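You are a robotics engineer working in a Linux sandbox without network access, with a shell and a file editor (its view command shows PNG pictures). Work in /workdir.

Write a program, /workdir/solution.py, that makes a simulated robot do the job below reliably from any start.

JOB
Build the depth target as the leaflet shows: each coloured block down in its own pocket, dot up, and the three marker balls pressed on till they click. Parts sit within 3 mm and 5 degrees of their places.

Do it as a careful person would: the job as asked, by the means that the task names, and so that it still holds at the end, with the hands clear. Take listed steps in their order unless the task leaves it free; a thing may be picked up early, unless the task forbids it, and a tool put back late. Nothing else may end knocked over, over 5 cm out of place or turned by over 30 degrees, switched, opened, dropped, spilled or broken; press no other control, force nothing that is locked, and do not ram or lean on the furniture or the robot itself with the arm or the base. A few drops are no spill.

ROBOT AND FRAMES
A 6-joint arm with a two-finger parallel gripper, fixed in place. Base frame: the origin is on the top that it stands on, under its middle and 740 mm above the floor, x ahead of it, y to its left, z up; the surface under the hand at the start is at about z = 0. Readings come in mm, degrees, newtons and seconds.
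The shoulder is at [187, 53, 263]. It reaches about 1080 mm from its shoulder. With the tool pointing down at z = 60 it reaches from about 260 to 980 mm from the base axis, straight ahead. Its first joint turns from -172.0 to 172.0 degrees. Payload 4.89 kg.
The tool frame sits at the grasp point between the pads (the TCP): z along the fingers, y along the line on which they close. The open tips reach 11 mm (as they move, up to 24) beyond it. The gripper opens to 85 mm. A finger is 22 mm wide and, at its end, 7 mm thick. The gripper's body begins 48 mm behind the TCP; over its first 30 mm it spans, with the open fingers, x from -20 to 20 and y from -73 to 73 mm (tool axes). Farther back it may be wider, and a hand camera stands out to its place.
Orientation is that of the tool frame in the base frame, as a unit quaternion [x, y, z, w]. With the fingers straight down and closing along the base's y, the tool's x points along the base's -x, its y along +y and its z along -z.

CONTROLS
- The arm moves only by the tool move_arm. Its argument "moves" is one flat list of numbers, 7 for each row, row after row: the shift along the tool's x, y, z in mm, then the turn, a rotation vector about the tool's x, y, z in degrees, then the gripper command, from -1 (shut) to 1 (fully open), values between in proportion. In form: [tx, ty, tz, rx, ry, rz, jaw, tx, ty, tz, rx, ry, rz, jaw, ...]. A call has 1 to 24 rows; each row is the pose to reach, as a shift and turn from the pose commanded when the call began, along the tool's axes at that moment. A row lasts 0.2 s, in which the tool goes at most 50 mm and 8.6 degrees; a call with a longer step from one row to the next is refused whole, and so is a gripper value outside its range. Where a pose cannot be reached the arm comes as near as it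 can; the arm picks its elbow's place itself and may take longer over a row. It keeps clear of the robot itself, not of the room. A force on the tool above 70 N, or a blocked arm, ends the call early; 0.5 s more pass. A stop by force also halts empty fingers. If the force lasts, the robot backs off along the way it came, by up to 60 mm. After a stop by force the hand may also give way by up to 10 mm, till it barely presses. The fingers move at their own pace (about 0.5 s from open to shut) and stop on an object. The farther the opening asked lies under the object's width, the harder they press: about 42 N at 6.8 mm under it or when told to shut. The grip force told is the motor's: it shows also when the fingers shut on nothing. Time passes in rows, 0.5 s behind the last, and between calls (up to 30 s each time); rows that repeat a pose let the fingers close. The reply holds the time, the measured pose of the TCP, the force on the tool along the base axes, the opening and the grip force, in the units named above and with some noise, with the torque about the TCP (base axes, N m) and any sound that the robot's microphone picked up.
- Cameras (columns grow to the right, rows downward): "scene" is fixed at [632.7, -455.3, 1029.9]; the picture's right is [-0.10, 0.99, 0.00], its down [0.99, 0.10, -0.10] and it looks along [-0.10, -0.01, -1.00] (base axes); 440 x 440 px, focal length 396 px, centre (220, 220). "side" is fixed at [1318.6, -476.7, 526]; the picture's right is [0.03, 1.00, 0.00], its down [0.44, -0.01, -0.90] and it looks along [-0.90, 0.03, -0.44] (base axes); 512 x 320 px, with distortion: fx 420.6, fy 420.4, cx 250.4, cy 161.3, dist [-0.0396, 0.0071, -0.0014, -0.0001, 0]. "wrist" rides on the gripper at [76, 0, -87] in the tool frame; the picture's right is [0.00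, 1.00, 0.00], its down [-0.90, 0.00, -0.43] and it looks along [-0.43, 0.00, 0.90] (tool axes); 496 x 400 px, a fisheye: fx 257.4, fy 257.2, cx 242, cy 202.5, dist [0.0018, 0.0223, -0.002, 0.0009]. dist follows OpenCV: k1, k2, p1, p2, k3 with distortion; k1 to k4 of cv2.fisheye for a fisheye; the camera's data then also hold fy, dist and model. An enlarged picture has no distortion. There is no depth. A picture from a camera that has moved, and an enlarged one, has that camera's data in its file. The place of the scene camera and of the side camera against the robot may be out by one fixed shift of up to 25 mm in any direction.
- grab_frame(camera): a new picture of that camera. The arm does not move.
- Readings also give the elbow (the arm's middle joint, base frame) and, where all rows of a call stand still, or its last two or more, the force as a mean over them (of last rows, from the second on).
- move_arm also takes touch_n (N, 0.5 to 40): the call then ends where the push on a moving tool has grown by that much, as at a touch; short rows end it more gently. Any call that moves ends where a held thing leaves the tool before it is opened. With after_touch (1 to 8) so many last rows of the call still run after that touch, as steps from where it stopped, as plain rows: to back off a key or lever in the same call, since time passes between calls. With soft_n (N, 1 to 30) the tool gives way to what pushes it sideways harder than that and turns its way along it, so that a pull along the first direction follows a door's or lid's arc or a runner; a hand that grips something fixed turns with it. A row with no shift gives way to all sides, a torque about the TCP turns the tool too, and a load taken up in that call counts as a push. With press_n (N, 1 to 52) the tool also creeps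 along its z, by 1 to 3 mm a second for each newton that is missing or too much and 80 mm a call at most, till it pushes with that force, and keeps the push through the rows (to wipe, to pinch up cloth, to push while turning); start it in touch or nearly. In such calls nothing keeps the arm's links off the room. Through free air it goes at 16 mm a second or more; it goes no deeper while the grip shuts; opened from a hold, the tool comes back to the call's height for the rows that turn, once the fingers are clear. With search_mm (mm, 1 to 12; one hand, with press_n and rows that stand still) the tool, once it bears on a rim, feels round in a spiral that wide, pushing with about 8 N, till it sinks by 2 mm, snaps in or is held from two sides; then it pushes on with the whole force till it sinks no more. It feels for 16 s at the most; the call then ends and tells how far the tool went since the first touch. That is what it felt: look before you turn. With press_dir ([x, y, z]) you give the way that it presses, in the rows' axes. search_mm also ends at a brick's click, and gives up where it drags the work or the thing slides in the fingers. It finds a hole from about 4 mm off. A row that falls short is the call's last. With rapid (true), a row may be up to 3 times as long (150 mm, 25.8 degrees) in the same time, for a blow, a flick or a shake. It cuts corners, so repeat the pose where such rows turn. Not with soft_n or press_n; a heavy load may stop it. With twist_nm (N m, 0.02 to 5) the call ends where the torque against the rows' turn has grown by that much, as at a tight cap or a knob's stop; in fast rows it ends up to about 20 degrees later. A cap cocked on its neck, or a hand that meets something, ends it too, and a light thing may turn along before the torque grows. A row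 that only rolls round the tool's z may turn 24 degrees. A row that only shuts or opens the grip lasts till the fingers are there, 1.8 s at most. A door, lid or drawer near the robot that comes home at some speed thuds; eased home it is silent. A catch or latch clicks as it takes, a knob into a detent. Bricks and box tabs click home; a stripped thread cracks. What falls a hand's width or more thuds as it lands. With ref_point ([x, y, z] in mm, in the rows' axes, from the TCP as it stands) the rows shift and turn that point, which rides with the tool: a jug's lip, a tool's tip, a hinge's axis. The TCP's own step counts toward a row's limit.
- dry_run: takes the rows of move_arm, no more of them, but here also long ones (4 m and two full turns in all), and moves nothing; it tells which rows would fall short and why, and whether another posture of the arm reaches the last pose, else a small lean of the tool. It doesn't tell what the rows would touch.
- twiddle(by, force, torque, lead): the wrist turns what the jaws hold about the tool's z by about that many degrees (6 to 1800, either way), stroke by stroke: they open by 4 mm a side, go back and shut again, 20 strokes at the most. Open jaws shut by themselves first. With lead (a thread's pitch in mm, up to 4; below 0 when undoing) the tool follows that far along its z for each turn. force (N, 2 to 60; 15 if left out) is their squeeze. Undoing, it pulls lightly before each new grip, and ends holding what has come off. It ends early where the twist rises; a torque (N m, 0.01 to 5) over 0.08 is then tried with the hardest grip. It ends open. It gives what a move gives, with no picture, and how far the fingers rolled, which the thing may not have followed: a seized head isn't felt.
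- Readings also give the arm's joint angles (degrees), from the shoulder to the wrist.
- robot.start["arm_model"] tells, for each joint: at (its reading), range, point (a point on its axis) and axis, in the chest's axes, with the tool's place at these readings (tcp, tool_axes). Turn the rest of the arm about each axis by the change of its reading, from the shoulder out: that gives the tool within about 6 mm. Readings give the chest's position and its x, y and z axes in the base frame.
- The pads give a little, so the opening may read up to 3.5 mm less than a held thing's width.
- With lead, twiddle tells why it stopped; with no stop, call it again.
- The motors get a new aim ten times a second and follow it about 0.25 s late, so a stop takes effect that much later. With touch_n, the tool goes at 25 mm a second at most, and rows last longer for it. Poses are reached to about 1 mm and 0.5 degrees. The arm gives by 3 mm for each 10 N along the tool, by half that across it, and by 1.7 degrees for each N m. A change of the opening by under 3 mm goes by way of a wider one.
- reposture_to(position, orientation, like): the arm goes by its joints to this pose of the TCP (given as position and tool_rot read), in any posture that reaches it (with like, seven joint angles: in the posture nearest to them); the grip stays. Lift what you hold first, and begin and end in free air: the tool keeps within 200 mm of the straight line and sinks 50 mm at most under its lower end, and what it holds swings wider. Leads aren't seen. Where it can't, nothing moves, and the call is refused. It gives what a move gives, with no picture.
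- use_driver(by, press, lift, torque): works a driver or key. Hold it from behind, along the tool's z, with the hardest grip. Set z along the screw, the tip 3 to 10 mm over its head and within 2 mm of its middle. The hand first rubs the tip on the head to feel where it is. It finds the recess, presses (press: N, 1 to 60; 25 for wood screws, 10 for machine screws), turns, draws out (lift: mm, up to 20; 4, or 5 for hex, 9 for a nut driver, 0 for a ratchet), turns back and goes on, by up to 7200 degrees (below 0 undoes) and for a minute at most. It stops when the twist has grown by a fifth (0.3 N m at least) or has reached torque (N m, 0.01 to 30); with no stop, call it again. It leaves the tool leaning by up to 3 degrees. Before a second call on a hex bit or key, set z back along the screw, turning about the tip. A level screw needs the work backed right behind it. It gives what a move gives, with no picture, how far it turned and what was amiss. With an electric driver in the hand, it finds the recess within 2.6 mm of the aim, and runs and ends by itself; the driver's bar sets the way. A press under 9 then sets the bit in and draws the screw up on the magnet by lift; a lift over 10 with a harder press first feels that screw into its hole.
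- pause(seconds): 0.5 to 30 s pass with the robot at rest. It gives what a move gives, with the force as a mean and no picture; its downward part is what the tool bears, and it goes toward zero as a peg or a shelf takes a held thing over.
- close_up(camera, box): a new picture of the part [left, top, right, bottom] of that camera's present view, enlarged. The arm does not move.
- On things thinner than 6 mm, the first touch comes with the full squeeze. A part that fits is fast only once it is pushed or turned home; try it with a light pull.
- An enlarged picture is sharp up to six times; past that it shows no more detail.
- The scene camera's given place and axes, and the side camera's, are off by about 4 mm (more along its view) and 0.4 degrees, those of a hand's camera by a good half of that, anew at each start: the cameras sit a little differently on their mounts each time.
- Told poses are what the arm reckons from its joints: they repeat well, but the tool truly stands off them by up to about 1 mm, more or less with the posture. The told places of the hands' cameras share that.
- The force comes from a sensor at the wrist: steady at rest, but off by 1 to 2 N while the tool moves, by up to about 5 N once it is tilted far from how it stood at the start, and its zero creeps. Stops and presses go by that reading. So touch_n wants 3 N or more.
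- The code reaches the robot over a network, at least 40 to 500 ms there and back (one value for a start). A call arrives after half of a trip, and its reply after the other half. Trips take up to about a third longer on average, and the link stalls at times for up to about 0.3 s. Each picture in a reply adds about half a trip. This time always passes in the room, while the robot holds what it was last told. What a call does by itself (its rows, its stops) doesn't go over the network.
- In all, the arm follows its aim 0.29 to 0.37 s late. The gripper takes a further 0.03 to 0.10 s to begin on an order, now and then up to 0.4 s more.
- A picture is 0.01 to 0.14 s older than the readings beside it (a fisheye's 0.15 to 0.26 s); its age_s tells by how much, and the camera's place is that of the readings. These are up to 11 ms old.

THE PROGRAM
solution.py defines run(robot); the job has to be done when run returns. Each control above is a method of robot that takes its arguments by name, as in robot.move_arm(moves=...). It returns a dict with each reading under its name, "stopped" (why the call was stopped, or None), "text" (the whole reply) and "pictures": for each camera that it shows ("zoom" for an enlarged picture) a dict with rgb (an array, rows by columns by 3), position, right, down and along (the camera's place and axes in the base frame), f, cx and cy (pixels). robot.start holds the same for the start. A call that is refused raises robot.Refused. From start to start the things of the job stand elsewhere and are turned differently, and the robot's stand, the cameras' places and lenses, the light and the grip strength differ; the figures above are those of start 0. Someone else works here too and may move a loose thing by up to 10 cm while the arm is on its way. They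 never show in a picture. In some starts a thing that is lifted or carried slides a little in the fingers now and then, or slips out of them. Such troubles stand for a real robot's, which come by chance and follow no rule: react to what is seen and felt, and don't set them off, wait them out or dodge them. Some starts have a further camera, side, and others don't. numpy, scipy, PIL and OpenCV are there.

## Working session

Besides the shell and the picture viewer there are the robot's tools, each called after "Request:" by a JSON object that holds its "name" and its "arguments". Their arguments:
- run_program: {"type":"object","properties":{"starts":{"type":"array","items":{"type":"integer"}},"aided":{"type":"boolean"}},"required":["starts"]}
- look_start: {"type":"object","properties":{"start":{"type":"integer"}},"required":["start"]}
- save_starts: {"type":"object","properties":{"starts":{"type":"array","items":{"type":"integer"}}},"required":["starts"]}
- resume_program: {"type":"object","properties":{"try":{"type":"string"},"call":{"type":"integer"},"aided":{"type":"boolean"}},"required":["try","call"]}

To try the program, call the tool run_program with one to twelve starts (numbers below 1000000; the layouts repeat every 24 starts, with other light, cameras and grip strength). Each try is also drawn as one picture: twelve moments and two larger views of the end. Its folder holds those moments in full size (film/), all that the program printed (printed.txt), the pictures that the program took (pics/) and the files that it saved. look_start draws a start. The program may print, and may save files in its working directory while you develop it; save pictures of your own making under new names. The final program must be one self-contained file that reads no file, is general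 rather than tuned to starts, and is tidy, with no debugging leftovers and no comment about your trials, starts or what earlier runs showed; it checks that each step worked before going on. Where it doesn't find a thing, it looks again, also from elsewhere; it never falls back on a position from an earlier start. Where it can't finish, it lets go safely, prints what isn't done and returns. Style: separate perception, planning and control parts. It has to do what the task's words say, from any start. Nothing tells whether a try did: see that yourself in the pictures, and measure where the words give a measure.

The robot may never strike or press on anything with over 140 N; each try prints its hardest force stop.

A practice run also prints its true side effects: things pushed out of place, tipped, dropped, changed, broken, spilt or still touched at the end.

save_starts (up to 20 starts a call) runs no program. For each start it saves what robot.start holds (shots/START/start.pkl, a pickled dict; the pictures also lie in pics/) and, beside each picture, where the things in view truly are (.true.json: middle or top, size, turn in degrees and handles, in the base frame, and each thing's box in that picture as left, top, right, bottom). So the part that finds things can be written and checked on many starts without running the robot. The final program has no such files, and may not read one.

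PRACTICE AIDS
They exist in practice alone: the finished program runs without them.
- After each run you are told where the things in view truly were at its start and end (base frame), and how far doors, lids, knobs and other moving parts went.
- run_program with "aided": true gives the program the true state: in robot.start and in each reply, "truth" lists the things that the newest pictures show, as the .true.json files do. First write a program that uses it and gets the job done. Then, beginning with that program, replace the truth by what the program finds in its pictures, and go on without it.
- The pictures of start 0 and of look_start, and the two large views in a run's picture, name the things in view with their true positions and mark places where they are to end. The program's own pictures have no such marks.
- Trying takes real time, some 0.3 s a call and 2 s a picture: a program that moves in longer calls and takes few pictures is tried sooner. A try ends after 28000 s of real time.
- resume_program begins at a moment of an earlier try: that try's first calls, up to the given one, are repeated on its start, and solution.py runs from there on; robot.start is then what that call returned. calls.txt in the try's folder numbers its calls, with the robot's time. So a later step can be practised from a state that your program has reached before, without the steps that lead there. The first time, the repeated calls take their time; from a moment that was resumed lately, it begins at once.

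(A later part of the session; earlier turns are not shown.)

Request:
{"name": "resume_program", "arguments": {"try": "021_start69", "call": 196}}

```text
start 69: the program ran to its end; ended at 420 s after 2 calls; force stops 0; side effects: target white is still touched; picture: runs/022_start69/film.png
truly, at the start (base frame, mm): target plate middle [687.0, -210.0, 45.0], turned 164.0 degrees; white block middle [1037.0, -287.0, 16.0], turned 52.0 degrees; red block middle [311.0, -136.0, 27.0], turned 101.0 degrees; blue block middle [396.0, -142.0, 40.0], turned -145.0 degrees; yellow block middle [919.0, -294.0, 24.0], turned -63.0 degrees; green block middle [541.0, 35.0, 28.0], turned 5.0 degrees; purple block middle [660.0, 30.0, 22.0], turned 87.0 degrees; orange block middle [831.0, -10.0, 31.0], turned -130.0 degrees; teal block middle [330.0, -249.0, 15.0], turned 122.0 degrees; marker ball middle [1015.0, -100.0, 14.0], turned -73.0 degrees; marker ball middle [349.0, -16.0, 14.0], turned -39.0 degrees; marker ball middle [500.0, -297.0, 14.0], turned 106.0 degrees; target kit board middle [670.0, -95.0, 5.0], turned 180.0 degrees
truly, at the end (base frame, mm): target plate middle [687.0, -210.0, 45.0], turned 164.0 degrees; white block middle [740.0, -42.0, 59.0], turned 90.0 degrees; red block middle [708.0, -247.0, 45.0], turned 74.0 degrees; blue block middle [396.0, -142.0, 40.0], turned -145.0 degrees; yellow block middle [919.0, -294.0, 24.0], turned -63.0 degrees; green block middle [541.0, 35.0, 28.0], turned 5.0 degrees; purple block middle [660.0, 30.0, 22.0], turned 87.0 degrees; orange block middle [831.0, -10.0, 31.0], turned -130.0 degrees; teal block middle [330.0, -249.0, 15.0], turned 122.0 degrees; marker ball middle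 [1015.0, -100.0, 14.0], turned -73.0 degrees; marker ball middle [349.0, -16.0, 14.0], turned -39.0 degrees; marker ball middle [500.0, -297.0, 14.0], turned 106.0 degrees; target kit board middle [670.0, -95.0, 5.0], turned -180.0 degrees; leaflet middle [602.0, -469.0, 133.0], turned -179.0 degrees
{'position': [728.1, -43.2, 68.2], 'tool_rot': [0.0, 0.903, -0.001, 0.43], 'joint angles': [-21.3, 50.8, 0.0, 119.2, 219.1, 73.7, -13.8], 'elbow': [370.1, -112.9, 531.0]}
```

```bash
cd /workdir && cp dev/solution_clean_017.py solution.py; ls runs/022_start69/pics | tail; python - <<'E'
import cv2,glob,numpy as np
a=cv2.imread(sorted(glob.glob('runs/022_start69/pics/*scene.png'))[-1]); b=cv2.imread(sorted(glob.glob('runs/022_start69/pics/*side.png'))[-1])
cv2.imwrite('m.png',np.hstack([cv2.resize(a,(640,640)),cv2.resize(b,(1024,640))]))
E
```

```text
234_scene.json
234_scene.png
235_side.json
235_side.png
```

View /workdir/m.png

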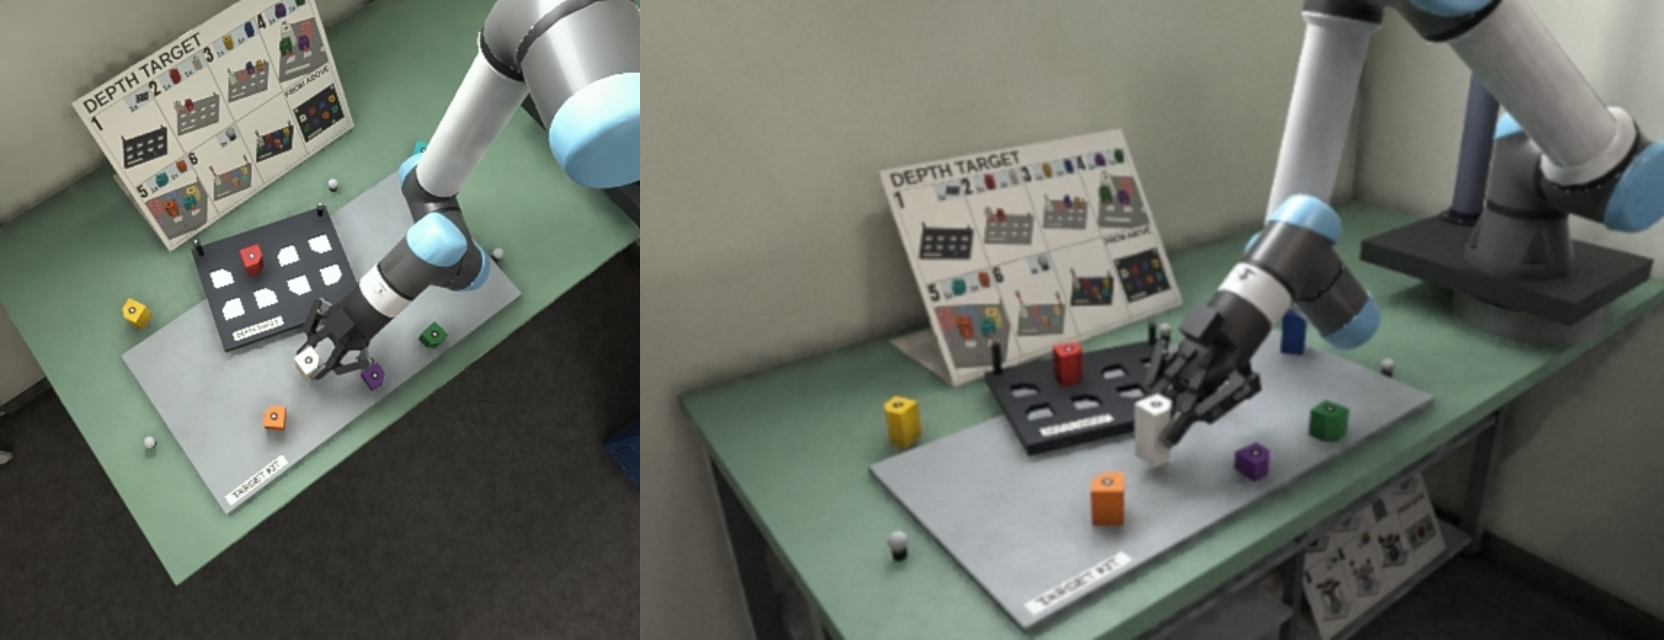

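```bash
cd /workdir; cat src/30_robot.py; cat dev/env.py; ls runs | tail -20
```

```text
# ======================================================================================================================
# The robot
# ======================================================================================================================

JAW_SPAN = 85.0
PAD_HALF_WIDTH, PAD_LENGTH, PAD_GIVE = 11.0, 38.0, 4.0
POINTING_DOWN = np.diag([1.0, -1.0, -1.0])
CAMERA_MOUNT = pose([[0, -0.9025, -0.4307], [1, 0, 0], [0, -0.4307, 0.9025]], (76, 0, -87))

SHOULDER = np.array([60.0, 0.0, 263.0])
UPPER_ARM, FOREARM, SIDE_OFFSET, WRIST_LINK, WRIST_TO_TCP = 425.0, 392.0, 134.0, 100.0, 242.0
JOINT_RANGE = np.array([[-168, 168], [-90, 108], [10, 158], [-60, 268], [20, 160], [-174.5, 174.5]], float)
JOINT_RESERVE = np.array([4, 4, 8, 4, 4, 4], float)

CAMERA_BODY = Boxes.between((38, -20, -135), (99, 20, -82))
STAND = (Boxes.between((-170, -220, 0), (162, 152, 106)) + Boxes.between((-25, -85, 100), (145, 85, 345))
         + Boxes.between((-125, -205, 100), (-35, -115, 1200)))


def tip_reach(opening):
    """How far the fingertips lie beyond the TCP at this opening."""
    return np.sqrt(57.5 ** 2 - (opening / 2 - 5.7) ** 2) - 33.0


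@functools.cache
def hand_boxes(opening):
    """The gripper in the tool frame."""
    half, tip = opening / 2, tip_reach(opening)
    crank = np.radians(32.6) - np.arcsin((half - 5.7) / 57.5)
    boxes = Boxes.between((-16, -42, -105), (16, 42, -62)) + Boxes.between((-16, -24, -62), (16, 24, -48))
    boxes += Boxes.between((-40, -40, -185), (40, 40, -100)) + Boxes.between((-57, -19, -128), (-35, 19, -83))
    for side in (-1, 1):
        knuckle = (0, side * (half + 25.5), tip - 51)
        elbow = (0, side * (30.6 + 31.8 * np.cos(crank)), -83.5 + 31.8 * np.sin(crank))
        boxes += Boxes.between((-PAD_HALF_WIDTH, side * half, tip - PAD_LENGTH),
                               (PAD_HALF_WIDTH, side * (half + 7.5), tip))
        boxes += Boxes.between((-8, side * (half + 7), tip - 44), (8, side * (half + 14), tip - 5))
        boxes += Boxes.bar((0, side * (half + 9), tip - 30), knuckle, X, 9, 6)
        boxes += Boxes.bar(knuckle, elbow, X, 14, 7, 6)
        boxes += Boxes.bar(elbow, (0, side * 30.6, -83.5), X, 14, 8, 6)
        boxes += Boxes.bar((0, side * (half + 7.5), tip - 44.5), (0, side * 13.2, -77.5), X, 19.5, 6, 6)
    return boxes


def joints_for(tool, reserve=0.0):
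    """Joint angles, elbow up, for a tool pose; None where that is out of range or within the reserve of its ends."""
    wrist = tool[:3, 3] - WRIST_TO_TCP * tool[:3, 2] - SHOULDER
    radius = np.hypot(wrist[0], wrist[1])
    if radius < 1.5 * SIDE_OFFSET:
        return None
    base = np.arctan2(wrist[1], wrist[0]) - np.arcsin(SIDE_OFFSET / radius)
    outward, sideways = np.array([np.cos(base), np.sin(base), 0]), np.array([-np.sin(base), np.cos(base), 0])
    pitch = np.arctan2(-tool[:3, 2] @ outward, -tool[2, 2])
    link = np.cos(pitch) * outward - np.sin(pitch) * Z
    roll = np.arctan2(-link @ tool[:3, 1], -link @ tool[:3, 0])
    out, up = (wrist - WRIST_LINK * link) @ outward, (wrist - WRIST_LINK * link)[2]
    bend = (out ** 2 + up ** 2 - UPPER_ARM ** 2 - FOREARM ** 2) / (2 * UPPER_ARM * FOREARM)
    if abs(bend) > 1:
        return None
    elbow = np.arccos(bend)
    shoulder = np.arctan2(out, up) - np.arctan2(FOREARM * np.sin(elbow), UPPER_ARM + FOREARM * bend)
    joints = np.degrees([base, shoulder, elbow, shoulder + elbow - pitch, np.arccos(tool[:3, 2] @ sideways), -roll])
    within = (joints >= JOINT_RANGE[:, 0] + reserve) & (joints <= JOINT_RANGE[:, 1] - reserve)
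    return joints if within.all() else None


def arm_boxes(tool, joints):
    """The forearm and the wrist in the base frame."""
    base, shoulder, elbow, bend = np.radians(joints[:4])
    outward, sideways = np.array([np.cos(base), np.sin(base), 0]), np.array([-np.sin(base), np.cos(base), 0])
    pitch = shoulder + elbow - bend
    link = np.cos(pitch) * outward - np.sin(pitch) * Z
    last = tool[:3, 3] - WRIST_TO_TCP * tool[:3, 2]
    middle = last - WRIST_LINK * link
    first = middle - 127 * sideways
    top = SHOULDER + 7 * sideways + UPPER_ARM * (np.sin(shoulder) * outward + np.cos(shoulder) * Z)
    return (Boxes.bar(top, first, sideways, 58, 50, 42) + Boxes.bar(first, middle, link, 42, 42, 42)
            + Boxes.bar(middle, last, sideways, 42, 42, 50)
            + Boxes.bar(last - 55 * tool[:3, 2], last + 60 * tool[:3, 2], link, 42, 42))

import sys;sys.path.insert(0,'/workdir/dev');from mont import *;import pickle,json,glob,time,build
exec(build.source())
np.set_printoptions(precision=2,suppress=True,linewidth=170)
def load(s):
    d=pickle.load(open(glob.glob('/workdir/runs/00[78]_start%s/data.pkl'%s)[0],'rb')); m=Mount()
    for e in d['log']:
        e['view']=View(e['pic'],Mount()) if e['tag']=='scene' else View(e['pic'],m,hand_boxes(e['width']).grown(2).at(e['tool']))
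    d['mount']=m; d['by']=lambda tag:[e['view'] for e in d['log'] if e['tag']==tag]
    t=d['truth']['target plate']; d['plate']=level_pose(*t["centre"][:2],28,t['yaw'])
    d['parts']={}
    for e in d['log']:
        if not isinstance(e['tag'],str): d['parts'].setdefault((e['tag'][1]['name'],*e['tag'][1]['centre']),(e['tag'][1],[]))[1].append(e['view'])
    return d
DS=[0,2,4,6,11,14,17,19,20,22,23]
def draw(view,items,k=2,blockers=None):
    im=cv2.resize(np.clip(view.image,0,255).astype(np.uint8),None,fx=k,fy=k,interpolation=cv2.INTER_CUBIC)
    for shape,frame in items:
        p,w,s=view.outline(shape,frame,blockers or Boxes())
        for q,sg in zip(view.project(p)*k-0.5,s): cv2.circle(im,tuple(int(v*16) for v in q),20,{0:(255,0,255),1:(255,0,0),-1:(0,255,255)}[int(sg)],-1,cv2.LINE_AA,4)
    return im
def pics(run):
    P=pickle.load(open('/workdir/runs/%s/pics.pkl'%run,'rb'))
    class L:
        def __len__(s): return len(P)
        def raw(s,k): return P[k]
        def __getitem__(s,k):
            e=P[k]; v=View({**e['pic'],'rgb':cv2.imdecode(e['pic']['rgb'],1)},Mount(e['error'] if k>9 or k==0 else P[-1]['error']),Boxes(*e['hand'])); v.e=e; return v
        def world(s,k):
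            e=P[k]; W=World(e['plate'],e['board'],e['leaflet'],e['table'],e['grey'])
            for p,(f,ft) in zip(W.parts,e['parts']): p.frame,p.fitted=f,ft
            return W
    return L()
017_start101
017_start102
017_start103
017_start104
017_start105
017_start106
017_start107
017_start108
017_start109
017_start110
017_start111
018_start101
018_start107
018_start111
019_start111
020_start111
021_start62
021_start69
021_start70
022_start69
```

```bash
cd /workdir; cat src/54_grasps.py; wc -l src/*.py
```

```text
# ======================================================================================================================
# Planning: grasps, and where to take a part
# ======================================================================================================================

APPROACH, LIFT = 50.0, 30.0
JAW_ROOM, TIGHT_JAW_ROOM = 14.0, 7.0
GROUND_GAP, THING_GAP, AMPLE_GAP, SLACK = 1.2, 2.0, 8.0, 1.5
SEAT_LEAN, WORK_LEAN = 24.0, 75.0
NO_WAY = (np.inf, None)


@dataclass(eq=False)
class Grasp:
    """How a part is held: its pose in the tool frame, its width there, and how well the pads lie on it: up to 1,
    and 0 for a rough pinch in which that pose is only a guess."""
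    held: np.ndarray
    width: float
    hold: float

    def tool(self, frame):
        """The tool's pose when the part is at this pose."""
        return frame @ inverse(self.held)

    @property
    def slant(self):
        """The angle between the tool and the part's axis; 0 for a grasp straight from its top."""
        return angle(self.held[:3, 2], -Z)


def grips(shape):
    """The ways to close on a part: axes whose y is the closing line, the width, and a measure of the hold, which takes
    a test of whether spots in the x and z of those axes lie under the pads."""
    if shape is BALL:
        disc = np.vstack([around(np.zeros(2), X[:2], Y[:2], radius, 12)[0] for radius in (3, 4.5, 6, 8, 10)])
        return [(spin, 2 * BALL_RADIUS, lambda under: 2 * under(disc).mean() - 1) for spin in spins(range(0, 180, 20))]
    length = np.arange(BLOCK_CHAMFER + 1 - shape.foot, shape.foot, 2)
    side = grid(np.arange(1 - BLOCK_HALF, BLOCK_HALF - BLOCK_CUT, 2), length)
    ridge, end = grid((-5, 0, 5), length), grid(np.arange(-13, 12, 2), np.arange(-13, 12, 2))
    return [(turn(Z * 0), 2 * BLOCK_HALF, lambda under: under(side).sum() / 95),
            (turn(Z * 90), 2 * BLOCK_HALF, lambda under: under(side).sum() / 95),
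            (turn(Z * 45), 2 * BLOCK_HALF * np.sqrt(2), lambda under: under(ridge).sum() / 55),
            (turn(X * 90), 2 * shape.foot, lambda under: under(end).sum() / 150)]


def under_pads(held, tip, spots):
    x, _, z = carry(held, np.insert(spots, 1, 0, axis=1)).T
    return (abs(x) <= PAD_HALF_WIDTH) & (z <= tip) & (z >= tip - PAD_LENGTH)


@functools.cache
def grasps(shape):
    """All grasps of a part in which the pads get a fair hold and nothing else of the hand touches it."""
    depths = (17, 14, 11, 8, 7, 6, 5) if shape is BALL else np.arange(14, 7 - shape.foot, -2 if shape.foot < 20 else -3)
    asides = (-6, -3, 0, 3, 6) if shape is BALL else (-4, 0, 4)
    found = []
    for axes, width, measure in grips(shape):
        tip, fingers = tip_reach(width), hand_boxes(width + 1)
        for pitch, aside, depth in grid(range(-180, 180, 10), asides, depths):
            place = pose(turn(Y * pitch) @ POINTING_DOWN, (aside, 0, tip - depth))
            hold, held = min(1.0, measure(functools.partial(under_pads, place, tip))), place @ pose(axes.T)
            if hold > 0.33 and (shape is BALL or shape.boxes.at(held).gap(fingers, 2) > 0.2):
                hold -= 0.02 * abs(aside) + 0.004 * abs(depth - (14 if shape is BALL else 8))
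                found += [Grasp(pose(spin) @ held, width, hold) for spin in spins((0, 180))]
    return found


def rough_grasps(shape, frame):
    """Pinches of the part at this pose from all sides above it, each with its cost. The part turns as they shut."""
    corners, found = shape.corners @ frame[:3, :3].T, []
    square = np.array([frame[:3, :3] @ axes[:, 1] * side for axes, _, _ in grips(shape) for side in (1, -1)])
    directions = [-Z] + [direction for direction in axis_directions(300) if direction[2] < -0.5]
    for direction, yaw in itertools.product(directions, range(0, 360, 15)):
        rotation = tool_pointing(yaw, direction)
        _, across, along = (corners @ rotation).T
        width, askew = np.ceil(np.ptp(across)), angle(square, rotation[:, 1]).min()
        cost = min(askew / 25, 2) ** 2 + (angle(direction, -Z) / 50) ** 2
        for aside, depth in grid((-7, 0, 7), (4, 7) if shape is BALL else (-6, 2, 10)):
            if width < JAW_SPAN - TIGHT_JAW_ROOM and depth - along.min() < PAD_LENGTH:
                place = (aside, -across.min() - np.ptp(across) / 2, tip_reach(width) - depth)
                grasp = Grasp(pose(rotation.T @ frame[:3, :3], place), width, 0.0)
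                found.append((cost + (abs(aside) - depth) / 15, grasp))
    return found


class Room:
    """Judges how much room the hand has among the things on the table."""

    def __init__(self, ground, things, slack):
        self.ground, self.things = ground.grown(-slack), things.grown(-slack)
        self.reserve = JOINT_RESERVE / (1 + slack)

    def spare(self, tool, opening):
        """Room beyond the least that the hand needs at this pose, up to an ample amount; below 0 it can't go there."""
        joints = joints_for(tool, self.reserve)
        if joints is None:
            return -np.inf
        fingers = hand_boxes(opening).at(tool)
        spare = 3 * (fingers.gap(self.ground, AMPLE_GAP) - GROUND_GAP)
        if spare >= 0:
            spare = min(spare, fingers.gap(self.things, AMPLE_GAP) - THING_GAP)
        if spare >= 0:
            bulk = CAMERA_BODY.at(tool) + arm_boxes(tool, joints)
            spare = min(spare, bulk.gap(self.ground + self.things, 2 * ROUTE_MARGIN) - ROUTE_MARGIN)
        return spare

    def crowding(self, tool, width, jaw_room):
        """The cost of little room where the hand takes or leaves a part: it comes, closes or opens, and lifts."""
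        spare, opening, back = np.inf, min(width + jaw_room, JAW_SPAN), -APPROACH * tool[:3, 2]
        for offset, jaws in ((0, opening), (0, width), (back, opening), (0.4 * back, opening), (LIFT * Z, width)):
            spare = min(spare, self.spare(shifted(tool, offset + 0 * Z), jaws))
            if spare < 0:
                return np.inf
        return 1.5 * (1 - spare / (AMPLE_GAP - THING_GAP)) ** 2


def ranked(options, judge, slack=0.15):
    """Yields (cost, result), the cheapest first. Options are (cost, item); judge gives an item's further cost and its
    result, and is asked only as far as needed."""
    queue = sorted((cost, number, False, item) for number, (cost, item) in enumerate(options) if cost < np.inf)
    while queue:
        cost, number, judged, item = heapq.heappop(queue)
        if judged:
            yield cost + slack, item
        else:
            further, result = judge(item)
            if further < np.inf:
                heapq.heappush(queue, (cost + further - slack, number, True, result))


def leading_on(choices, onward, wanted, limit):
    """Of the first choices from which there is a way on, the cheapest with that way's cost."""
    totals = ((cost + onward(item), item) for cost, item in itertools.islice(choices, limit))
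    found = itertools.islice((total for total in totals if total[0] < np.inf), wanted)
    return min(found, key=lambda total: total[0], default=NO_WAY)


def lean_cost(degrees):
    return np.where(degrees < WORK_LEAN - 3, (degrees / 50) ** 2, np.inf)


def resting_poses(shape, upright):
    """How a part can rest on a level surface, up to a turn about the vertical."""
    if upright:
        rotations = [np.eye(3)]
    elif shape is BALL:
        rotations = turn(Y * BALL_LYING) @ spins(range(0, 360, 5))
    else:
        rotations = [swing(normal, -Z) for normal in shape.normals[:5]]
    return [pose(rotation, -lowest(shape, pose(rotation)) * Z) for rotation in rotations]


class Planner:
    """Decides how to grasp a part and where to take it: to its seat, or first to a free spot on the board, from which
    it can be grasped better. Each choice comes as (cost, result), or as NO_WAY. The slack is taken off the margins."""

    def __init__(self, world, part, tool, slack=0.0):
        self.world, self.part, self.tool, self.slack = world, part, tool, slack
        self.room = Room(world.ground(), world.things(part) + world.room(), slack)
        self.room_at_seat = Room(world.ground(), world.things(part, part.post) + world.room(), slack)

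    def spots(self):
        """Free spots on the board, each with its cost."""
        world = self.world
        spots = carry(world.board, raised(grid(*(np.arange(35 - half, half - 34, 15) for half in BOARD_HALF)), 0))
        free = (self.room.things + PLATE.slab.at(world.plate)).distance(spots + 10 * Z)
        reach = np.linalg.norm((spots - SHOULDER)[:, :2], axis=1)
        costs = (np.maximum(85 - free, 0) / 25) ** 2 + (np.maximum(abs(reach - 610) - 140, 0) / 80) ** 2
        costs += np.linalg.norm(spots - self.part.frame[:3, 3], axis=1) / 1000
        chosen = []
        for cost, spot in sorted(zip(costs[free > 40], spots[free > 40]), key=lambda item: item[0]):
            if len(chosen) < 8 and all(np.linalg.norm(spot - other) > 40 for _, other in chosen):
                chosen.append((cost, spot))
        return chosen

    def _places(self, grasp, options, room):
        costed = [(cost + effort(self.tool, grasp.tool(frame), room.reserve) / 800, frame) for cost, frame in options]
        return ranked(costed, lambda frame: (room.crowding(grasp.tool(frame), grasp.width, TIGHT_JAW_ROOM), frame))

    def _on_board(self, grasp, rest):
        """Yields poses on free spots of the board that are this one over a level surface, turned about the vertical."""
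        options = [(cost, level_pose(*spot, yaw) @ rest) for cost, spot in self.spots for yaw in range(0, 360, 30)]
        return self._places(grasp, options, self.room)

    def seat(self, grasp):
        """The part's pose in its seat."""
        if grasp.slant > SEAT_LEAN or grasp.width > 2 * BLOCK_HALF or not grasp.hold:
            return NO_WAY
        frames = self.world.plate @ self.part.seat @ pose(spins(range(0, 360, 20) if self.part.is_ball else [0]))
        return next(self._places(grasp, [(0, frame) for frame in frames], self.room_at_seat), NO_WAY)

    def resting_places(self, grasp, upright):
        """Yields poses in which to set the part down, standing or lying."""
        rest = min(resting_poses(self.part.shape, upright), key=lambda rest: grasp.tool(rest)[2, 2])
        tool = grasp.tool(rest)
        if angle(tool[:3, 2], -Z) < WORK_LEAN and hand_boxes(grasp.width).at(tool).lowest() > GROUND_GAP - self.slack:
            yield from self._on_board(grasp, rest)

    def _with_room(self, frame, options):
        """Of (cost, grasp) options, yields those that the hand has room for, each with the opening to come with."""
        def judge(grasp):
            tool = grasp.tool(frame)
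            if any(max(difference(tool, missed)) < 18 for missed in self.part.missed):
                return NO_WAY
            cost = self.room.crowding(tool, grasp.width, JAW_ROOM)
            tight = self.room.crowding(tool, grasp.width, TIGHT_JAW_ROOM) + 0.5 if cost > 0.5 else np.inf
            opening = grasp.width + (JAW_ROOM if cost < tight else TIGHT_JAW_ROOM)
            return min(cost, tight), (grasp, min(opening, JAW_SPAN))

        return ranked(options, judge)

    def _grasps(self, frame, slant_cost):
        """Yields the grasps of the part at this pose, each with the opening to come with."""
        everything = grasps(self.part.shape)
        helds = np.array([grasp.held for grasp in everything])
        tools = frame @ inverse(helds)
        leans, turns = angle(tools[:, :3, 2], -Z), angle(tools[:, :3, 0], self.tool[:3, 0])
        costs = 2 * (1 - np.array([grasp.hold for grasp in everything])) + (leans / 50) ** 2 + turns / 1500
        costs += slant_cost(angle(helds[:, :3, 2], -Z))
        return self._with_room(frame, zip(np.where(leans < WORK_LEAN, costs, np.inf), everything))

    def grasp_to_seat(self, frame):
        choices = self._grasps(frame, lambda slant: np.where(slant < SEAT_LEAN - 3, slant / 20, np.inf))
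        return leading_on(choices, lambda choice: self.seat(choice[0])[0], 8, 400)

    def grasp_to_stand(self, frame):
        choices = self._grasps(frame, lean_cost)
        return leading_on(choices, lambda choice: next(self.resting_places(choice[0], True), NO_WAY)[0], 3, 80)

    def grasp_to_lay(self, frame):
        choices = self._grasps(frame, lambda slant: lean_cost(abs(slant - 90)))
        return leading_on(choices, lambda choice: next(self.resting_places(choice[0], False), NO_WAY)[0], 3, 200)

    def rough_grasp(self):
        """A pinch with which to get the part out of a tight place and the opening to come with, or None."""
        return next(self._with_room(self.part.frame, rough_grasps(self.part.shape, self.part.frame)), NO_WAY)[1]

    def grasp(self):
        """The grasp with which to take the part now and the opening to come with, or None."""
        fallback = None
        for choose, bound in ((self.grasp_to_seat, 3.5), (self.grasp_to_stand, 7.0), (self.grasp_to_lay, 4.0)):
            cost, choice = choose(self.part.frame)
            if cost < bound and not (choose == self.grasp_to_lay and self.part.laid and fallback):
                return choice
            fallback = fallback or choice
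        return fallback

    def resting_place(self, grasp):
        """Where to set the held part down so that it can be grasped better: standing, lying, or just as it is held."""
        later = Planner(self.world, self.part, self.tool)
        for upright, onward in ((True, later.grasp_to_seat), (False, later.grasp_to_stand)) if grasp.hold else ():
            for cost_on in (lambda frame: onward(frame)[0], lambda frame: 0):
                frame = leading_on(self.resting_places(grasp, upright), cost_on, 1 if upright else 4, 24)[1]
                if frame is not None:
                    return frame
        as_held = pose((self.tool @ grasp.held)[:3, :3])
        fingertips = hand_boxes(grasp.width).at(grasp.tool(as_held)).lowest()
        height = max(-lowest(self.part.shape, as_held), GROUND_GAP - fingertips)
        return next(self._on_board(grasp, shifted(as_held, height * Z)), NO_WAY)[1]


def choose_grasp(world, part, tool):
    """A grasp and its opening: with full margins, else with slack, else a rough one; None where the hand needs room."""
    choice = Planner(world, part, tool).grasp()
    if choice is None and len(part.missed) < 3:
        planner = Planner(world, part, tool, SLACK)
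        choice = planner.grasp() or planner.rough_grasp()
    return choice


def in_the_way(world, part, tool):
    """The neighbour to take away so that the part can be grasped: one that frees it, else the nearest; or None."""
    def gap(other):
        return other.shape.boxes.at(other.frame).gap(part.shape.boxes.at(part.frame))

    def frees(other):
        rest = replace(world, parts=[each for each in world.parts if each is not other])
        return Planner(rest, part, tool).grasp() is not None

    others = [other for other in world.parts
              if other is not part and other.frame is not None and not (other.is_ball and other.fitted)]
    near = [other for other in sorted(others, key=gap) if gap(other) < 35 and Planner(world, other, tool).grasp()]
    return next(itertools.chain(filter(frees, near), near), None)

    19 src/00_head.py
   159 src/10_geometry.py
   271 src/20_kit.py
    81 src/30_robot.py
   176 src/40_views.py
   138 src/44_blocks.py
   220 src/46_survey.py
   106 src/50_routes.py
   286 src/54_grasps.py
    99 src/60_control.py
   229 src/62_scout.py
   198 src/64_fitter.py
    50 src/70_job.py
  2032 total
```

```bash
cd /workdir; cat src/60_control.py src/64_fitter.py src/50_routes.py; ls runs/022_start69/pics | tail -12
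```

```text
# ======================================================================================================================
# Control: the arm
# ======================================================================================================================

MAX_ROWS = 24


class Trouble(Exception):
    """A step didn't work; the text says how."""


def backed(tool, distance):
    """The tool's pose drawn back along its fingers."""
    return shifted(tool, -distance * tool[:3, 2])


class Arm:
    """The robot's controls in terms of poses. Rows are reckoned from the measured pose, so errors don't add up."""

    def __init__(self, robot, world):
        self.robot, self.world = robot, world
        self.opening, self.part, self.grasp, self.clicked = JAW_SPAN, None, None, False
        self._note(robot.start)

    def _note(self, reply):
        self.tool = pose(Rotation.from_quat(reply["tool_rot"]).as_matrix(), reply["position"])
        self.width = max(0, min(round(reply["grip_width"]), JAW_SPAN))
        for sound in re.findall("snap|click|pop", str(reply.get("heard"))):
            self.clicked = sound != "pop"

    @property
    def load(self):
        """The held part in the tool frame."""
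        return Boxes() if self.part is None else self.part.shape.boxes.at(self.grasp.held)

    def move(self, poses, **options):
        """One call through the poses. Returns why it was stopped, or None."""
        relative = inverse(self.tool) @ np.array(poses)
        jaw = np.full(len(poses), np.clip(2 * self.opening / JAW_SPAN - 1, -1, 1))
        rows = np.column_stack([relative[:, :3, 3], turn_vector(relative[:, :3, :3]), jaw])
        try:
            reply = self.robot.move_arm(moves=rows.ravel().tolist(), **options)
        except self.robot.Refused as refusal:
            raise Trouble(f"a move was refused: {refusal}") from refusal
        self._note(reply)
        if self.part is not None:
            self._check_grip()
        return reply["stopped"]

    def _check_grip(self):
        """Fingers that have closed further hold the part only by an edge, or no longer at all."""
        if self.width < self.grasp.width / 2:
            self.part.frame, self.part = self.tool @ self.grasp.held, None
            raise Trouble("it slipped out of the fingers")
        if self.grasp.hold and self.width < self.grasp.width - PAD_GIVE:
            self.grasp = replace(self.grasp, width=self.width, hold=0.0)
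            raise Trouble("it is slipping between the fingers")

    def still_holds(self):
        """Gives the fingers time to shut, and tells whether the part is still between them."""
        with contextlib.suppress(Trouble):
            self.move([self.tool] * 3)
        return self.part is not None

    def follow(self, legs):
        """Travels through free air, resting briefly at each corner."""
        poses = [tool for poses in legs for tool in poses + 2 * poses[-1:]][:-1]
        for first in range(0, len(poses), MAX_ROWS):
            stopped = self.move(poses[first:first + MAX_ROWS])
            if stopped:
                raise Trouble(f"the arm was stopped on its way: {stopped}")

    def go_straight(self, goal, step=ROW_SHIFT):
        self.follow([straight(self.tool, goal, step)])

    def travel(self, goals, opening=None):
        """Goes to the first of the goals to which there is a clear route; tells whether there was one."""
        for goal in itertools.islice(goals, 6):
            legs = route(self.tool, goal, self.world, opening or self.width, self.load, self.part)
            if legs:
                self.follow(legs)
                return True
        return False

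    def feel(self, goal, force, step):
        """Goes slowly towards the goal; tells whether a touch ended that."""
        poses = straight(self.tool, goal, step)
        return any(self.move(poses[first:first + MAX_ROWS], touch_n=force) for first in range(0, len(poses), MAX_ROWS))

    def press(self, force, direction, rows=6, **options):
        """Pushes along a direction with a force for some rows."""
        return self.move([self.tool] * rows, press_n=force, press_dir=(direction @ self.tool[:3, :3]).tolist(),
                         **options)

    def set_opening(self, opening):
        self.opening = opening
        self.move([self.tool] * 2)


# ======================================================================================================================
# Control: handling the parts
# ======================================================================================================================

HOVER, PARKING_LEVEL = 10.0, 180.0


class Fitter:
    """Picks parts up and takes them to their seats."""

    def __init__(self, arm, scout, world):
        self.arm, self.scout, self.world = arm, scout, world
        self.handled = None

    def advance(self, part):
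        """One handling that brings the part on: into its seat, or onto the board in a better pose, or into the open."""
        self.handled = part
        if part.frame is None:
            self.scout.find(part)
        elif self._pick(part):
            self._put(part)
        elif neighbour := in_the_way(self.world, part, self.arm.tool):
            self._clear_away(neighbour)
            part.missed.clear()
            self._clear_away(part)
        else:
            part.missed.clear()
            raise Trouble("the hand has no room to grasp it")

    def recover(self):
        """After a trouble: sets down what is held, gets the hand clear and looks where the part has got to."""
        arm, part = self.arm, self.handled
        if arm.still_holds():
            arm.go_straight(shifted(arm.tool, LIFT * Z), 12)
            self.scout.measure_held()
            self._set_down(part)
        else:
            self._withdraw()
            self.scout.find(part)
            self._is_home(part)

    def clear_hand(self):
        """Sets down what is still held, on the spot if there is no better place, and lifts the hand off the work."""
        arm = self.arm
        if arm.still_holds():
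            with contextlib.suppress(Trouble):
                self.recover()
        if arm.part is not None:
            arm.feel(shifted(arm.tool, -arm.tool[2, 3] * Z), 3, 4)
            self._release()
        self._withdraw()
        arm.go_straight(lifted(arm.tool, arm.width, Boxes(), PARKING_LEVEL))

    def _is_home(self, part):
        """Notes and tells whether the part is fitted: seen in its seat, and a ball also heard to click."""
        part.fitted = self.world.is_seated(part) and (self.arm.clicked or not part.is_ball)
        return part.fitted

    def _clear_away(self, part):
        """Moves a part to a free spot, if the hand has room to grasp it."""
        self.handled = part
        if self._pick(part):
            self._set_down(part)

    def _put(self, part):
        """Puts the held part into its seat, or on the board if it is held unfit for that."""
        seat = self._carry_to_seat(part)
        if seat is None:
            self._set_down(part)
            return
        (self._press_ball if part.is_ball else self._insert_block)(seat)
        self._release()
        part.frame = self.world.plate @ seat
        if not self.scout.confirm(part):
            self.scout.locate(part)
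        if not self._is_home(part):
            raise Trouble("it isn't seen in its seat")

    def _pick(self, part):
        """Goes to the part, makes sure that it is still there, and lifts it; tells whether there was room for that."""
        arm = self.arm
        choice = choose_grasp(self.world, part, arm.tool)
        if choice is None:
            return False
        grasp, arm.opening = choice
        part.missed.append(grasp.tool(part.frame))
        if not arm.travel([backed(grasp.tool(part.frame), APPROACH)], arm.opening):
            raise Trouble("there is no clear way to it")
        if not self.scout.confirm(part):
            raise Trouble("it is no longer where it was")
        self._close_on(grasp.tool(part.frame))
        if not (grasp.width - PAD_GIVE if grasp.hold else BALL_RADIUS) < arm.width < grasp.width + 2:
            raise Trouble(f"the fingers closed to {arm.width} mm instead of {grasp.width:.0f}")
        arm.part, arm.clicked = part, False
        arm.grasp = Grasp(inverse(arm.tool) @ part.frame, grasp.width if grasp.hold else arm.width, grasp.hold)
        part.fitted, part.missed = False, []
        arm.go_straight(shifted(arm.tool, LIFT * Z), 12)
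        self.scout.measure_held()
        return True

    def _close_on(self, tool):
        """Feels its way to the tool's pose and shuts the fingers there."""
        arm = self.arm
        arm.go_straight(backed(tool, APPROACH - 10))
        if arm.feel(backed(tool, 8), 5, 5) or arm.feel(tool, 4, 2):
            if difference(arm.tool, tool)[0] > 2.5:
                raise Trouble("the hand met something on its way down")
            arm.go_straight(shifted(arm.tool, 1.0 * Z))
        arm.set_opening(0)

    def _withdraw(self):
        """Opens fingers that are closed on something, and draws the hand back."""
        arm = self.arm
        if arm.opening == 0 and arm.width > 2:
            arm.set_opening(min(arm.width + TIGHT_JAW_ROOM, JAW_SPAN))
        if arm.tool[2, 3] < TRAVEL_LEVEL + APPROACH:
            arm.go_straight(backed(arm.tool, APPROACH), 15)

    def _release(self):
        arm = self.arm
        arm.part.frame, arm.part = arm.tool @ arm.grasp.held, None
        self._withdraw()

    def _carry_over(self, frame, height):
        if not self.arm.travel([shifted(self.arm.grasp.tool(frame), height * Z)]):
            raise Trouble("there is no clear way to carry it")

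    def _set_down(self, part):
        arm = self.arm
        frame = Planner(self.world, part, arm.tool, SLACK).resting_place(arm.grasp)
        if frame is None:
            raise Trouble("there is no place to set it down")
        self._carry_over(frame, LIFT)
        self.scout.measure_held()
        if not arm.feel(shifted(arm.grasp.tool(frame), 15 * Z), 5, 5):
            arm.feel(shifted(arm.grasp.tool(frame), -4 * Z), 3, 1.5)
        self._release()
        part.laid = lean(frame) > 45
        self.scout.locate(part)

    def _carry_to_seat(self, part):
        """Takes the held part high over its seat and returns that in the plate's frame; None if it is held unfit."""
        arm, world = self.arm, self.world
        for attempt in range(4):
            frame = Planner(world, part, arm.tool, SLACK).seat(arm.grasp)[1]
            if frame is None:
                return None
            seat, planned = inverse(world.plate) @ frame, arm.grasp.tool(frame)
            self._carry_over(frame, TRAVEL_LEVEL - lowest(part.shape, frame))
            if not self.scout.check_plate() and attempt == 0:
                self.scout.find_plate_again()
            self.scout.measure_held()
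            if max(difference(planned, self._over(seat, 0))) < 5 and difference(arm.tool, planned)[1] < 5:
                return seat
        raise Trouble("it could not be brought over its seat")

    def _over(self, seat, height):
        """The tool's pose that has the held part so high above its seat."""
        return self.arm.grasp.tool(self.world.plate @ shifted(seat, height * Z))

    def _height(self, seat):
        """Looks how far the held part is above its seat."""
        self.scout.measure_held()
        return (inverse(self.world.plate) @ self.arm.tool @ self.arm.grasp.held)[2, 3] - seat[2, 3]

    def _line_up(self, seat, entry):
        """Lowers the held part till it is just above the pocket's rim or the pin's tip, and lines it up by sight."""
        arm = self.arm
        if arm.feel(self._over(seat, entry + HOVER), 5, 5):
            raise Trouble("it met something on its way down")
        self.scout.check_plate()
        self.scout.measure_held()
        if difference(arm.tool, self._over(seat, 0))[1] > 8:
            raise Trouble("it turned between the fingers")
        arm.go_straight(self._over(seat, entry + 0.4 * HOVER))

    def _insert_block(self, seat):
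        arm = self.arm
        self._line_up(seat, POCKET_DEPTH)
        arm.feel(self._over(seat, -5), 6, 1.5)
        if self._height(seat) > 2.5:
            arm.press(12, -self.world.plate[:3, 2], search_mm=3)
            if self._height(seat) > 5:
                raise Trouble("it didn't go down into its pocket")

    def _press_ball(self, seat):
        arm = self.arm
        self._line_up(seat, PIN_LENGTH)
        arm.feel(self._over(seat, -5), 5, 1.5)
        if not arm.clicked and self._height(seat) > 4:
            arm.press(9, -self.world.plate[:3, 2], search_mm=4)
        for force in (8, 14):
            if not arm.clicked:
                arm.feel(shifted(arm.tool, -5 * self.world.plate[:3, 2]), force, 1)
        if not arm.clicked:
            raise Trouble("it didn't click onto its post")

# ======================================================================================================================
# Planning: routes and viewpoints
# ======================================================================================================================

ROW_SHIFT, ROW_TURN = 45.0, 8.0
TRAVEL_LEVEL = 110.0
ROUTE_MARGIN = 10.0
JOINT_COST = np.array([1.5, 2.0, 1.5, 1.0, 1.0, 0.5])


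def tool_pointing(yaw, direction=-Z):
    """Tool orientation with the camera's side at this yaw, swung from straight down to point in the direction."""
    return swing(-Z, direction) @ turn(Z * yaw) @ POINTING_DOWN


def moving_boxes(tool, opening, load=Boxes()):
    """The arm, the hand and its load (given in the tool frame) at a tool pose; None where it is out of reach."""
    joints = joints_for(tool)
    if joints is None:
        return None
    return (hand_boxes(opening) + CAMERA_BODY + load).at(tool) + arm_boxes(tool, joints)


def clearance(tool, opening, obstacles, load=Boxes()):
    boxes = moving_boxes(tool, opening, load)
    return -np.inf if boxes is None else boxes.gap(obstacles)


def effort(a, b, reserve=JOINT_RESERVE):
    """A measure of the arm's way between two tool poses."""
    start, goal = joints_for(a), joints_for(b, reserve)
    return np.inf if goal is None else 0.0 if start is None else abs(goal - start) @ JOINT_COST


def straight(a, b, step=ROW_SHIFT, winding=0):
    """Tool poses from a (left out) to b, close enough for rows; the lean and the yaw change evenly."""
    leans = [turn_vector(swing(-Z, frame[:3, 2])) for frame in (a, b)]
    yaws = [heading(turn(-vector) @ frame[:3, 0]) for vector, frame in zip(leans, (a, b))]
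    spin = wrap(yaws[1] - yaws[0]) + 360 * winding
    rotation = np.hypot(1.2 * np.linalg.norm(leans[1] - leans[0]), spin) + 0.3 * np.linalg.norm(leans[1] - leans[0])
    count = max(1, int(np.ceil(max(np.linalg.norm(b[:3, 3] - a[:3, 3]) / step, rotation / ROW_TURN))))
    t = np.arange(1, count + 1)[:, None] / count
    rotations = turn(leans[0] + t * (leans[1] - leans[0])) @ turn(Z * (yaws[0] + t * spin)) @ POINTING_DOWN
    return list(pose(rotations, a[:3, 3] + t * (b[:3, 3] - a[:3, 3])))


def leg(a, b, step):
    """The straight way that the joints can follow without meeting a limit, or None."""
    for winding in (0, 1, -1):
        poses = straight(a, b, step, winding)
        joints = [joints_for(tool) for tool in poses]
        if all(j is not None for j in joints):
            start = joints_for(a)
            track = np.array(joints if start is None else [start] + joints)
            if abs(np.diff(track, axis=0)).max(initial=0) < 45:
                return poses
    return None


def lifted(tool, opening, load, level):
    """The pose raised until all of the hand is above the level, and drawn in if the arm is too short for that."""
    rise = max(0.0, level - (hand_boxes(opening) + CAMERA_BODY + load).at(tool).lowest())
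    inward = unit((SHOULDER - tool[:3, 3]) * (1, 1, 0))
    poses = [shifted(tool, Z * rise + inward * back) for back in (0, 10, 25, 50, 90)]
    return next((p for p in poses if joints_for(p, JOINT_RESERVE / 2) is not None), poses[0])


def route(start, goal, world, opening, load=Boxes(), without=None, step=ROW_SHIFT):
    """Legs of tool poses that lead clear of everything: up, across above the parts, and down. None if there is none."""
    obstacles = world.obstacles(without)
    ends = [gap for gap in (clearance(tool, opening, obstacles, load) for tool in (start, goal)) if gap > -np.inf]
    margin = min(ROUTE_MARGIN, min(ends, default=0) - 1.5)
    middle = (start[:3, 3] + goal[:3, 3]) / 2 if world.plate is None else world.plate[:3, 3]
    for level, detour in itertools.product((TRAVEL_LEVEL, 170, 290), (False, True)):
        up, over = (lifted(tool, opening, load, level) for tool in (start, goal))
        stops = [start, up, over, goal]
        if detour:
            stops[2:2] = [pose(tool[:3, :3], (*middle[:2], max(up[2, 3], over[2, 3]))) for tool in (up, over)]
        legs = [leg(a, b, step) for a, b in zip(stops, stops[1:]) if b is goal or max(difference(a, b)) > 1]
        if all(poses is not None for poses in legs):
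            if all(clearance(tool, opening, obstacles, load) > margin for poses in legs for tool in poses):
                return legs
    return None


def viewpoints(start, target, directions, distance, world, part=None, yaws=range(0, 360, 30), sight=13.0):
    """Tool poses, the nearest first, at which the hand's camera has a free view of the target from one of the
    directions. The target then lies `sight` degrees off the tool's axis, towards the fingers."""
    options = []
    for direction, yaw in itertools.product(directions, yaws):
        level = tool_pointing(yaw)
        rotation = swing(level @ turn(-Y * sight) @ Z, -direction) @ level
        tool = pose(rotation, target + distance * direction - rotation @ CAMERA_MOUNT[:3, 3])
        options.append((effort(start, tool) + angle(rotation[:, 2], -Z), tool, direction))
    obstacles, blockers = world.obstacles(), world.things(part) + world.panel()
    probes = target + np.vstack([np.zeros(3), 14 * grid([-1, 1], [-1, 1], [0])])
    found = []
    for cost, tool, direction in sorted(options, key=lambda option: option[0]):
        if cost < np.inf and clearance(tool, JAW_SPAN, obstacles) > 2 * ROUTE_MARGIN:
            if part is None or not blockers.hide(target + distance * direction, probes).any():
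                yield tool
            else:
                found.append(tool)
    yield from found

234_scene.json
234_scene.png
235_side.json
235_side.png
```

```bash
cd /workdir; cat src/10_geometry.py | sed -n 60,159p; cat src/70_job.py; tail -20 runs/022_start69/printed.txt
```

```text
def level_pose(x, y, z, yaw):
    return pose(turn(Z * yaw), (x, y, z))


def shifted(frame, offset):
    """The pose moved along the base axes."""
    return pose(position=offset) @ frame


def inverse(frame):
    return np.linalg.inv(frame)


def carry(frame, points):
    """Points given in the frame, seen from outside it."""
    return np.asarray(points, float) @ frame[:3, :3].T + frame[:3, 3]


def difference(a, b):
    """Distance and angle between two poses."""
    return np.linalg.norm(a[:3, 3] - b[:3, 3]), np.linalg.norm(turn_vector(a[:3, :3].T @ b[:3, :3]))


def lean(frame):
    """How far the frame's z is from straight up."""
    return angle(frame[..., :3, 2], Z)


def grid(*axes):
    return np.stack(np.meshgrid(*axes, indexing="ij"), axis=-1).reshape(-1, len(axes))


class Boxes:
    """A set of oriented boxes: the shape in which everything is checked for collisions and for blocking a view."""

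    def __init__(self, frames=(), halves=()):
        self.frames = np.asarray(frames, float).reshape(-1, 4, 4)
        self.halves = np.asarray(halves, float).reshape(-1, 3)

    @staticmethod
    def between(low, high):
        low, high = np.asarray(low, float), np.asarray(high, float)
        return Boxes(pose(position=(low + high) / 2), abs(high - low) / 2)

    @staticmethod
    def bar(a, b, side, half_side, half_across, overhang=0.0):
        """A box from point a to point b, with its x along side."""
        a, b = np.asarray(a, float), np.asarray(b, float)
        along = unit(b - a)
        axes = np.column_stack([side, np.cross(along, side), along])
        return Boxes(pose(axes, (a + b) / 2), (half_side, half_across, np.linalg.norm(b - a) / 2 + overhang))

    def __add__(self, other):
        return Boxes(np.concatenate([self.frames, other.frames]), np.concatenate([self.halves, other.halves]))

    def at(self, frame):
        return Boxes(frame @ self.frames, self.halves)

    def grown(self, margin):
        return Boxes(self.frames, self.halves + margin)

    def lowest(self):
        return (self.frames[:, 2, 3] - np.sum(abs(self.frames[:, 2, :3]) * self.halves, axis=1)).min()

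    def distance(self, points):
        """Distance from each point to the nearest box."""
        local = np.einsum("...bi,bij->...bj", points[..., None, :] - self.frames[:, :3, 3], self.frames[:, :3, :3])
        return np.linalg.norm(np.maximum(abs(local) - self.halves, 0), axis=-1).min(axis=-1, initial=np.inf)

    def hide(self, eye, points):
        """Which points have a box between them and the eye."""
        axes = self.frames[:, :3, :3]
        start = np.einsum("bi,bij->bj", eye - self.frames[:, :3, 3], axes)
        ray = np.einsum("ni,bij->nbj", points - eye, axes)
        ray[abs(ray) < 1e-9] = 1e-9
        middle, spread = -start / ray, self.halves / abs(ray)
        enter, leave = (middle - spread).max(axis=2), (middle + spread).min(axis=2)
        return ((enter < leave) & (enter < 1) & (leave > 0)).any(axis=1)

    def gap(self, other, limit=40.0):
        """Smallest gap to the other boxes by separating axes, capped at the limit; below 0 they overlap."""
        offset = self.frames[:, None, :3, 3] - other.frames[:, :3, 3]
        local = np.einsum("abi,bij->abj", offset, other.frames[:, :3, :3])
        reach = np.linalg.norm(self.halves, axis=1)[:, None] + limit
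        mine, theirs = np.nonzero(np.linalg.norm(np.maximum(abs(local) - other.halves, 0), axis=2) < reach)
        if not len(mine):
            return limit
        a, b, t = other.halves[theirs], self.halves[mine], local[mine, theirs]
        r = other.frames[theirs, :3, :3].transpose(0, 2, 1) @ self.frames[mine, :3, :3]
        s, u, v = abs(r), [1, 2, 0], [2, 0, 1]
        faces_a = abs(t) - a - np.einsum("nij,nj->ni", s, b)
        faces_b = abs(np.einsum("nij,ni->nj", r, t)) - b - np.einsum("nij,ni->nj", s, a)
        edges = (abs(t[:, v, None] * r[:, u] - t[:, u, None] * r[:, v])
                 - a[:, u, None] * s[:, v] - a[:, v, None] * s[:, u]
                 - b[:, None, u] * s[:, :, v] - b[:, None, v] * s[:, :, u])
        edges = np.where(s < 0.999, edges / np.sqrt(np.maximum(1 - r * r, 1e-4)), -np.inf)
        return min(limit, np.hstack([faces_a, faces_b, edges.reshape(-1, 9)]).max(axis=1).min())



# ======================================================================================================================
# The job
# ======================================================================================================================

TRIES, REVIEWS = 24, 3


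def fit_all(world, fitter):
    """Fits the parts in the leaflet's order, sorting out each trouble before going on."""
    tries, upset = collections.Counter(), False
    while part := next((part for part in world.parts if not part.fitted), None):
        tries[part] += 1
        if tries[part] > TRIES:
            raise Trouble(f"the {part.name} could not be fitted")
        try:
            if upset:
                fitter.recover()
            else:
                fitter.advance(part)
            upset = False
        except Trouble as trouble:
            print(f"The {fitter.handled.name}: {trouble}.")
            upset = True


def build_target(world, scout, fitter):
    scout.take_bearings()
    scout.explore()
    for _ in range(REVIEWS):
        fit_all(world, fitter)
        with contextlib.suppress(Trouble):
            scout.review()
        if all(part.fitted for part in world.parts):
            return


def run(robot):
    world = World()
    arm = Arm(robot, world)
    scout = Scout(robot, arm, world)
    fitter = Fitter(arm, scout, world)
    for step in (functools.partial(build_target, world, scout, fitter), fitter.clear_hand):
        try:
            step()
        except Exception as error:  # Whatever ends the work, the hand still lets go and what is left is told.
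            print(f"Stopping: {error}.")
    left = [part.name for part in world.parts if not part.fitted]
    print("Not done: " + ", ".join(left) if left else "All parts are fitted.")
{'position': [728.1, -43.2, 68.2], 'tool_rot': [0.0, 0.903, -0.001, 0.43], 'joint angles': [-21.3, 50.8, 0.0, 119.2, 219.1, 73.7, -13.8], 'elbow': [370.1, -112.9, 531.0]}
```

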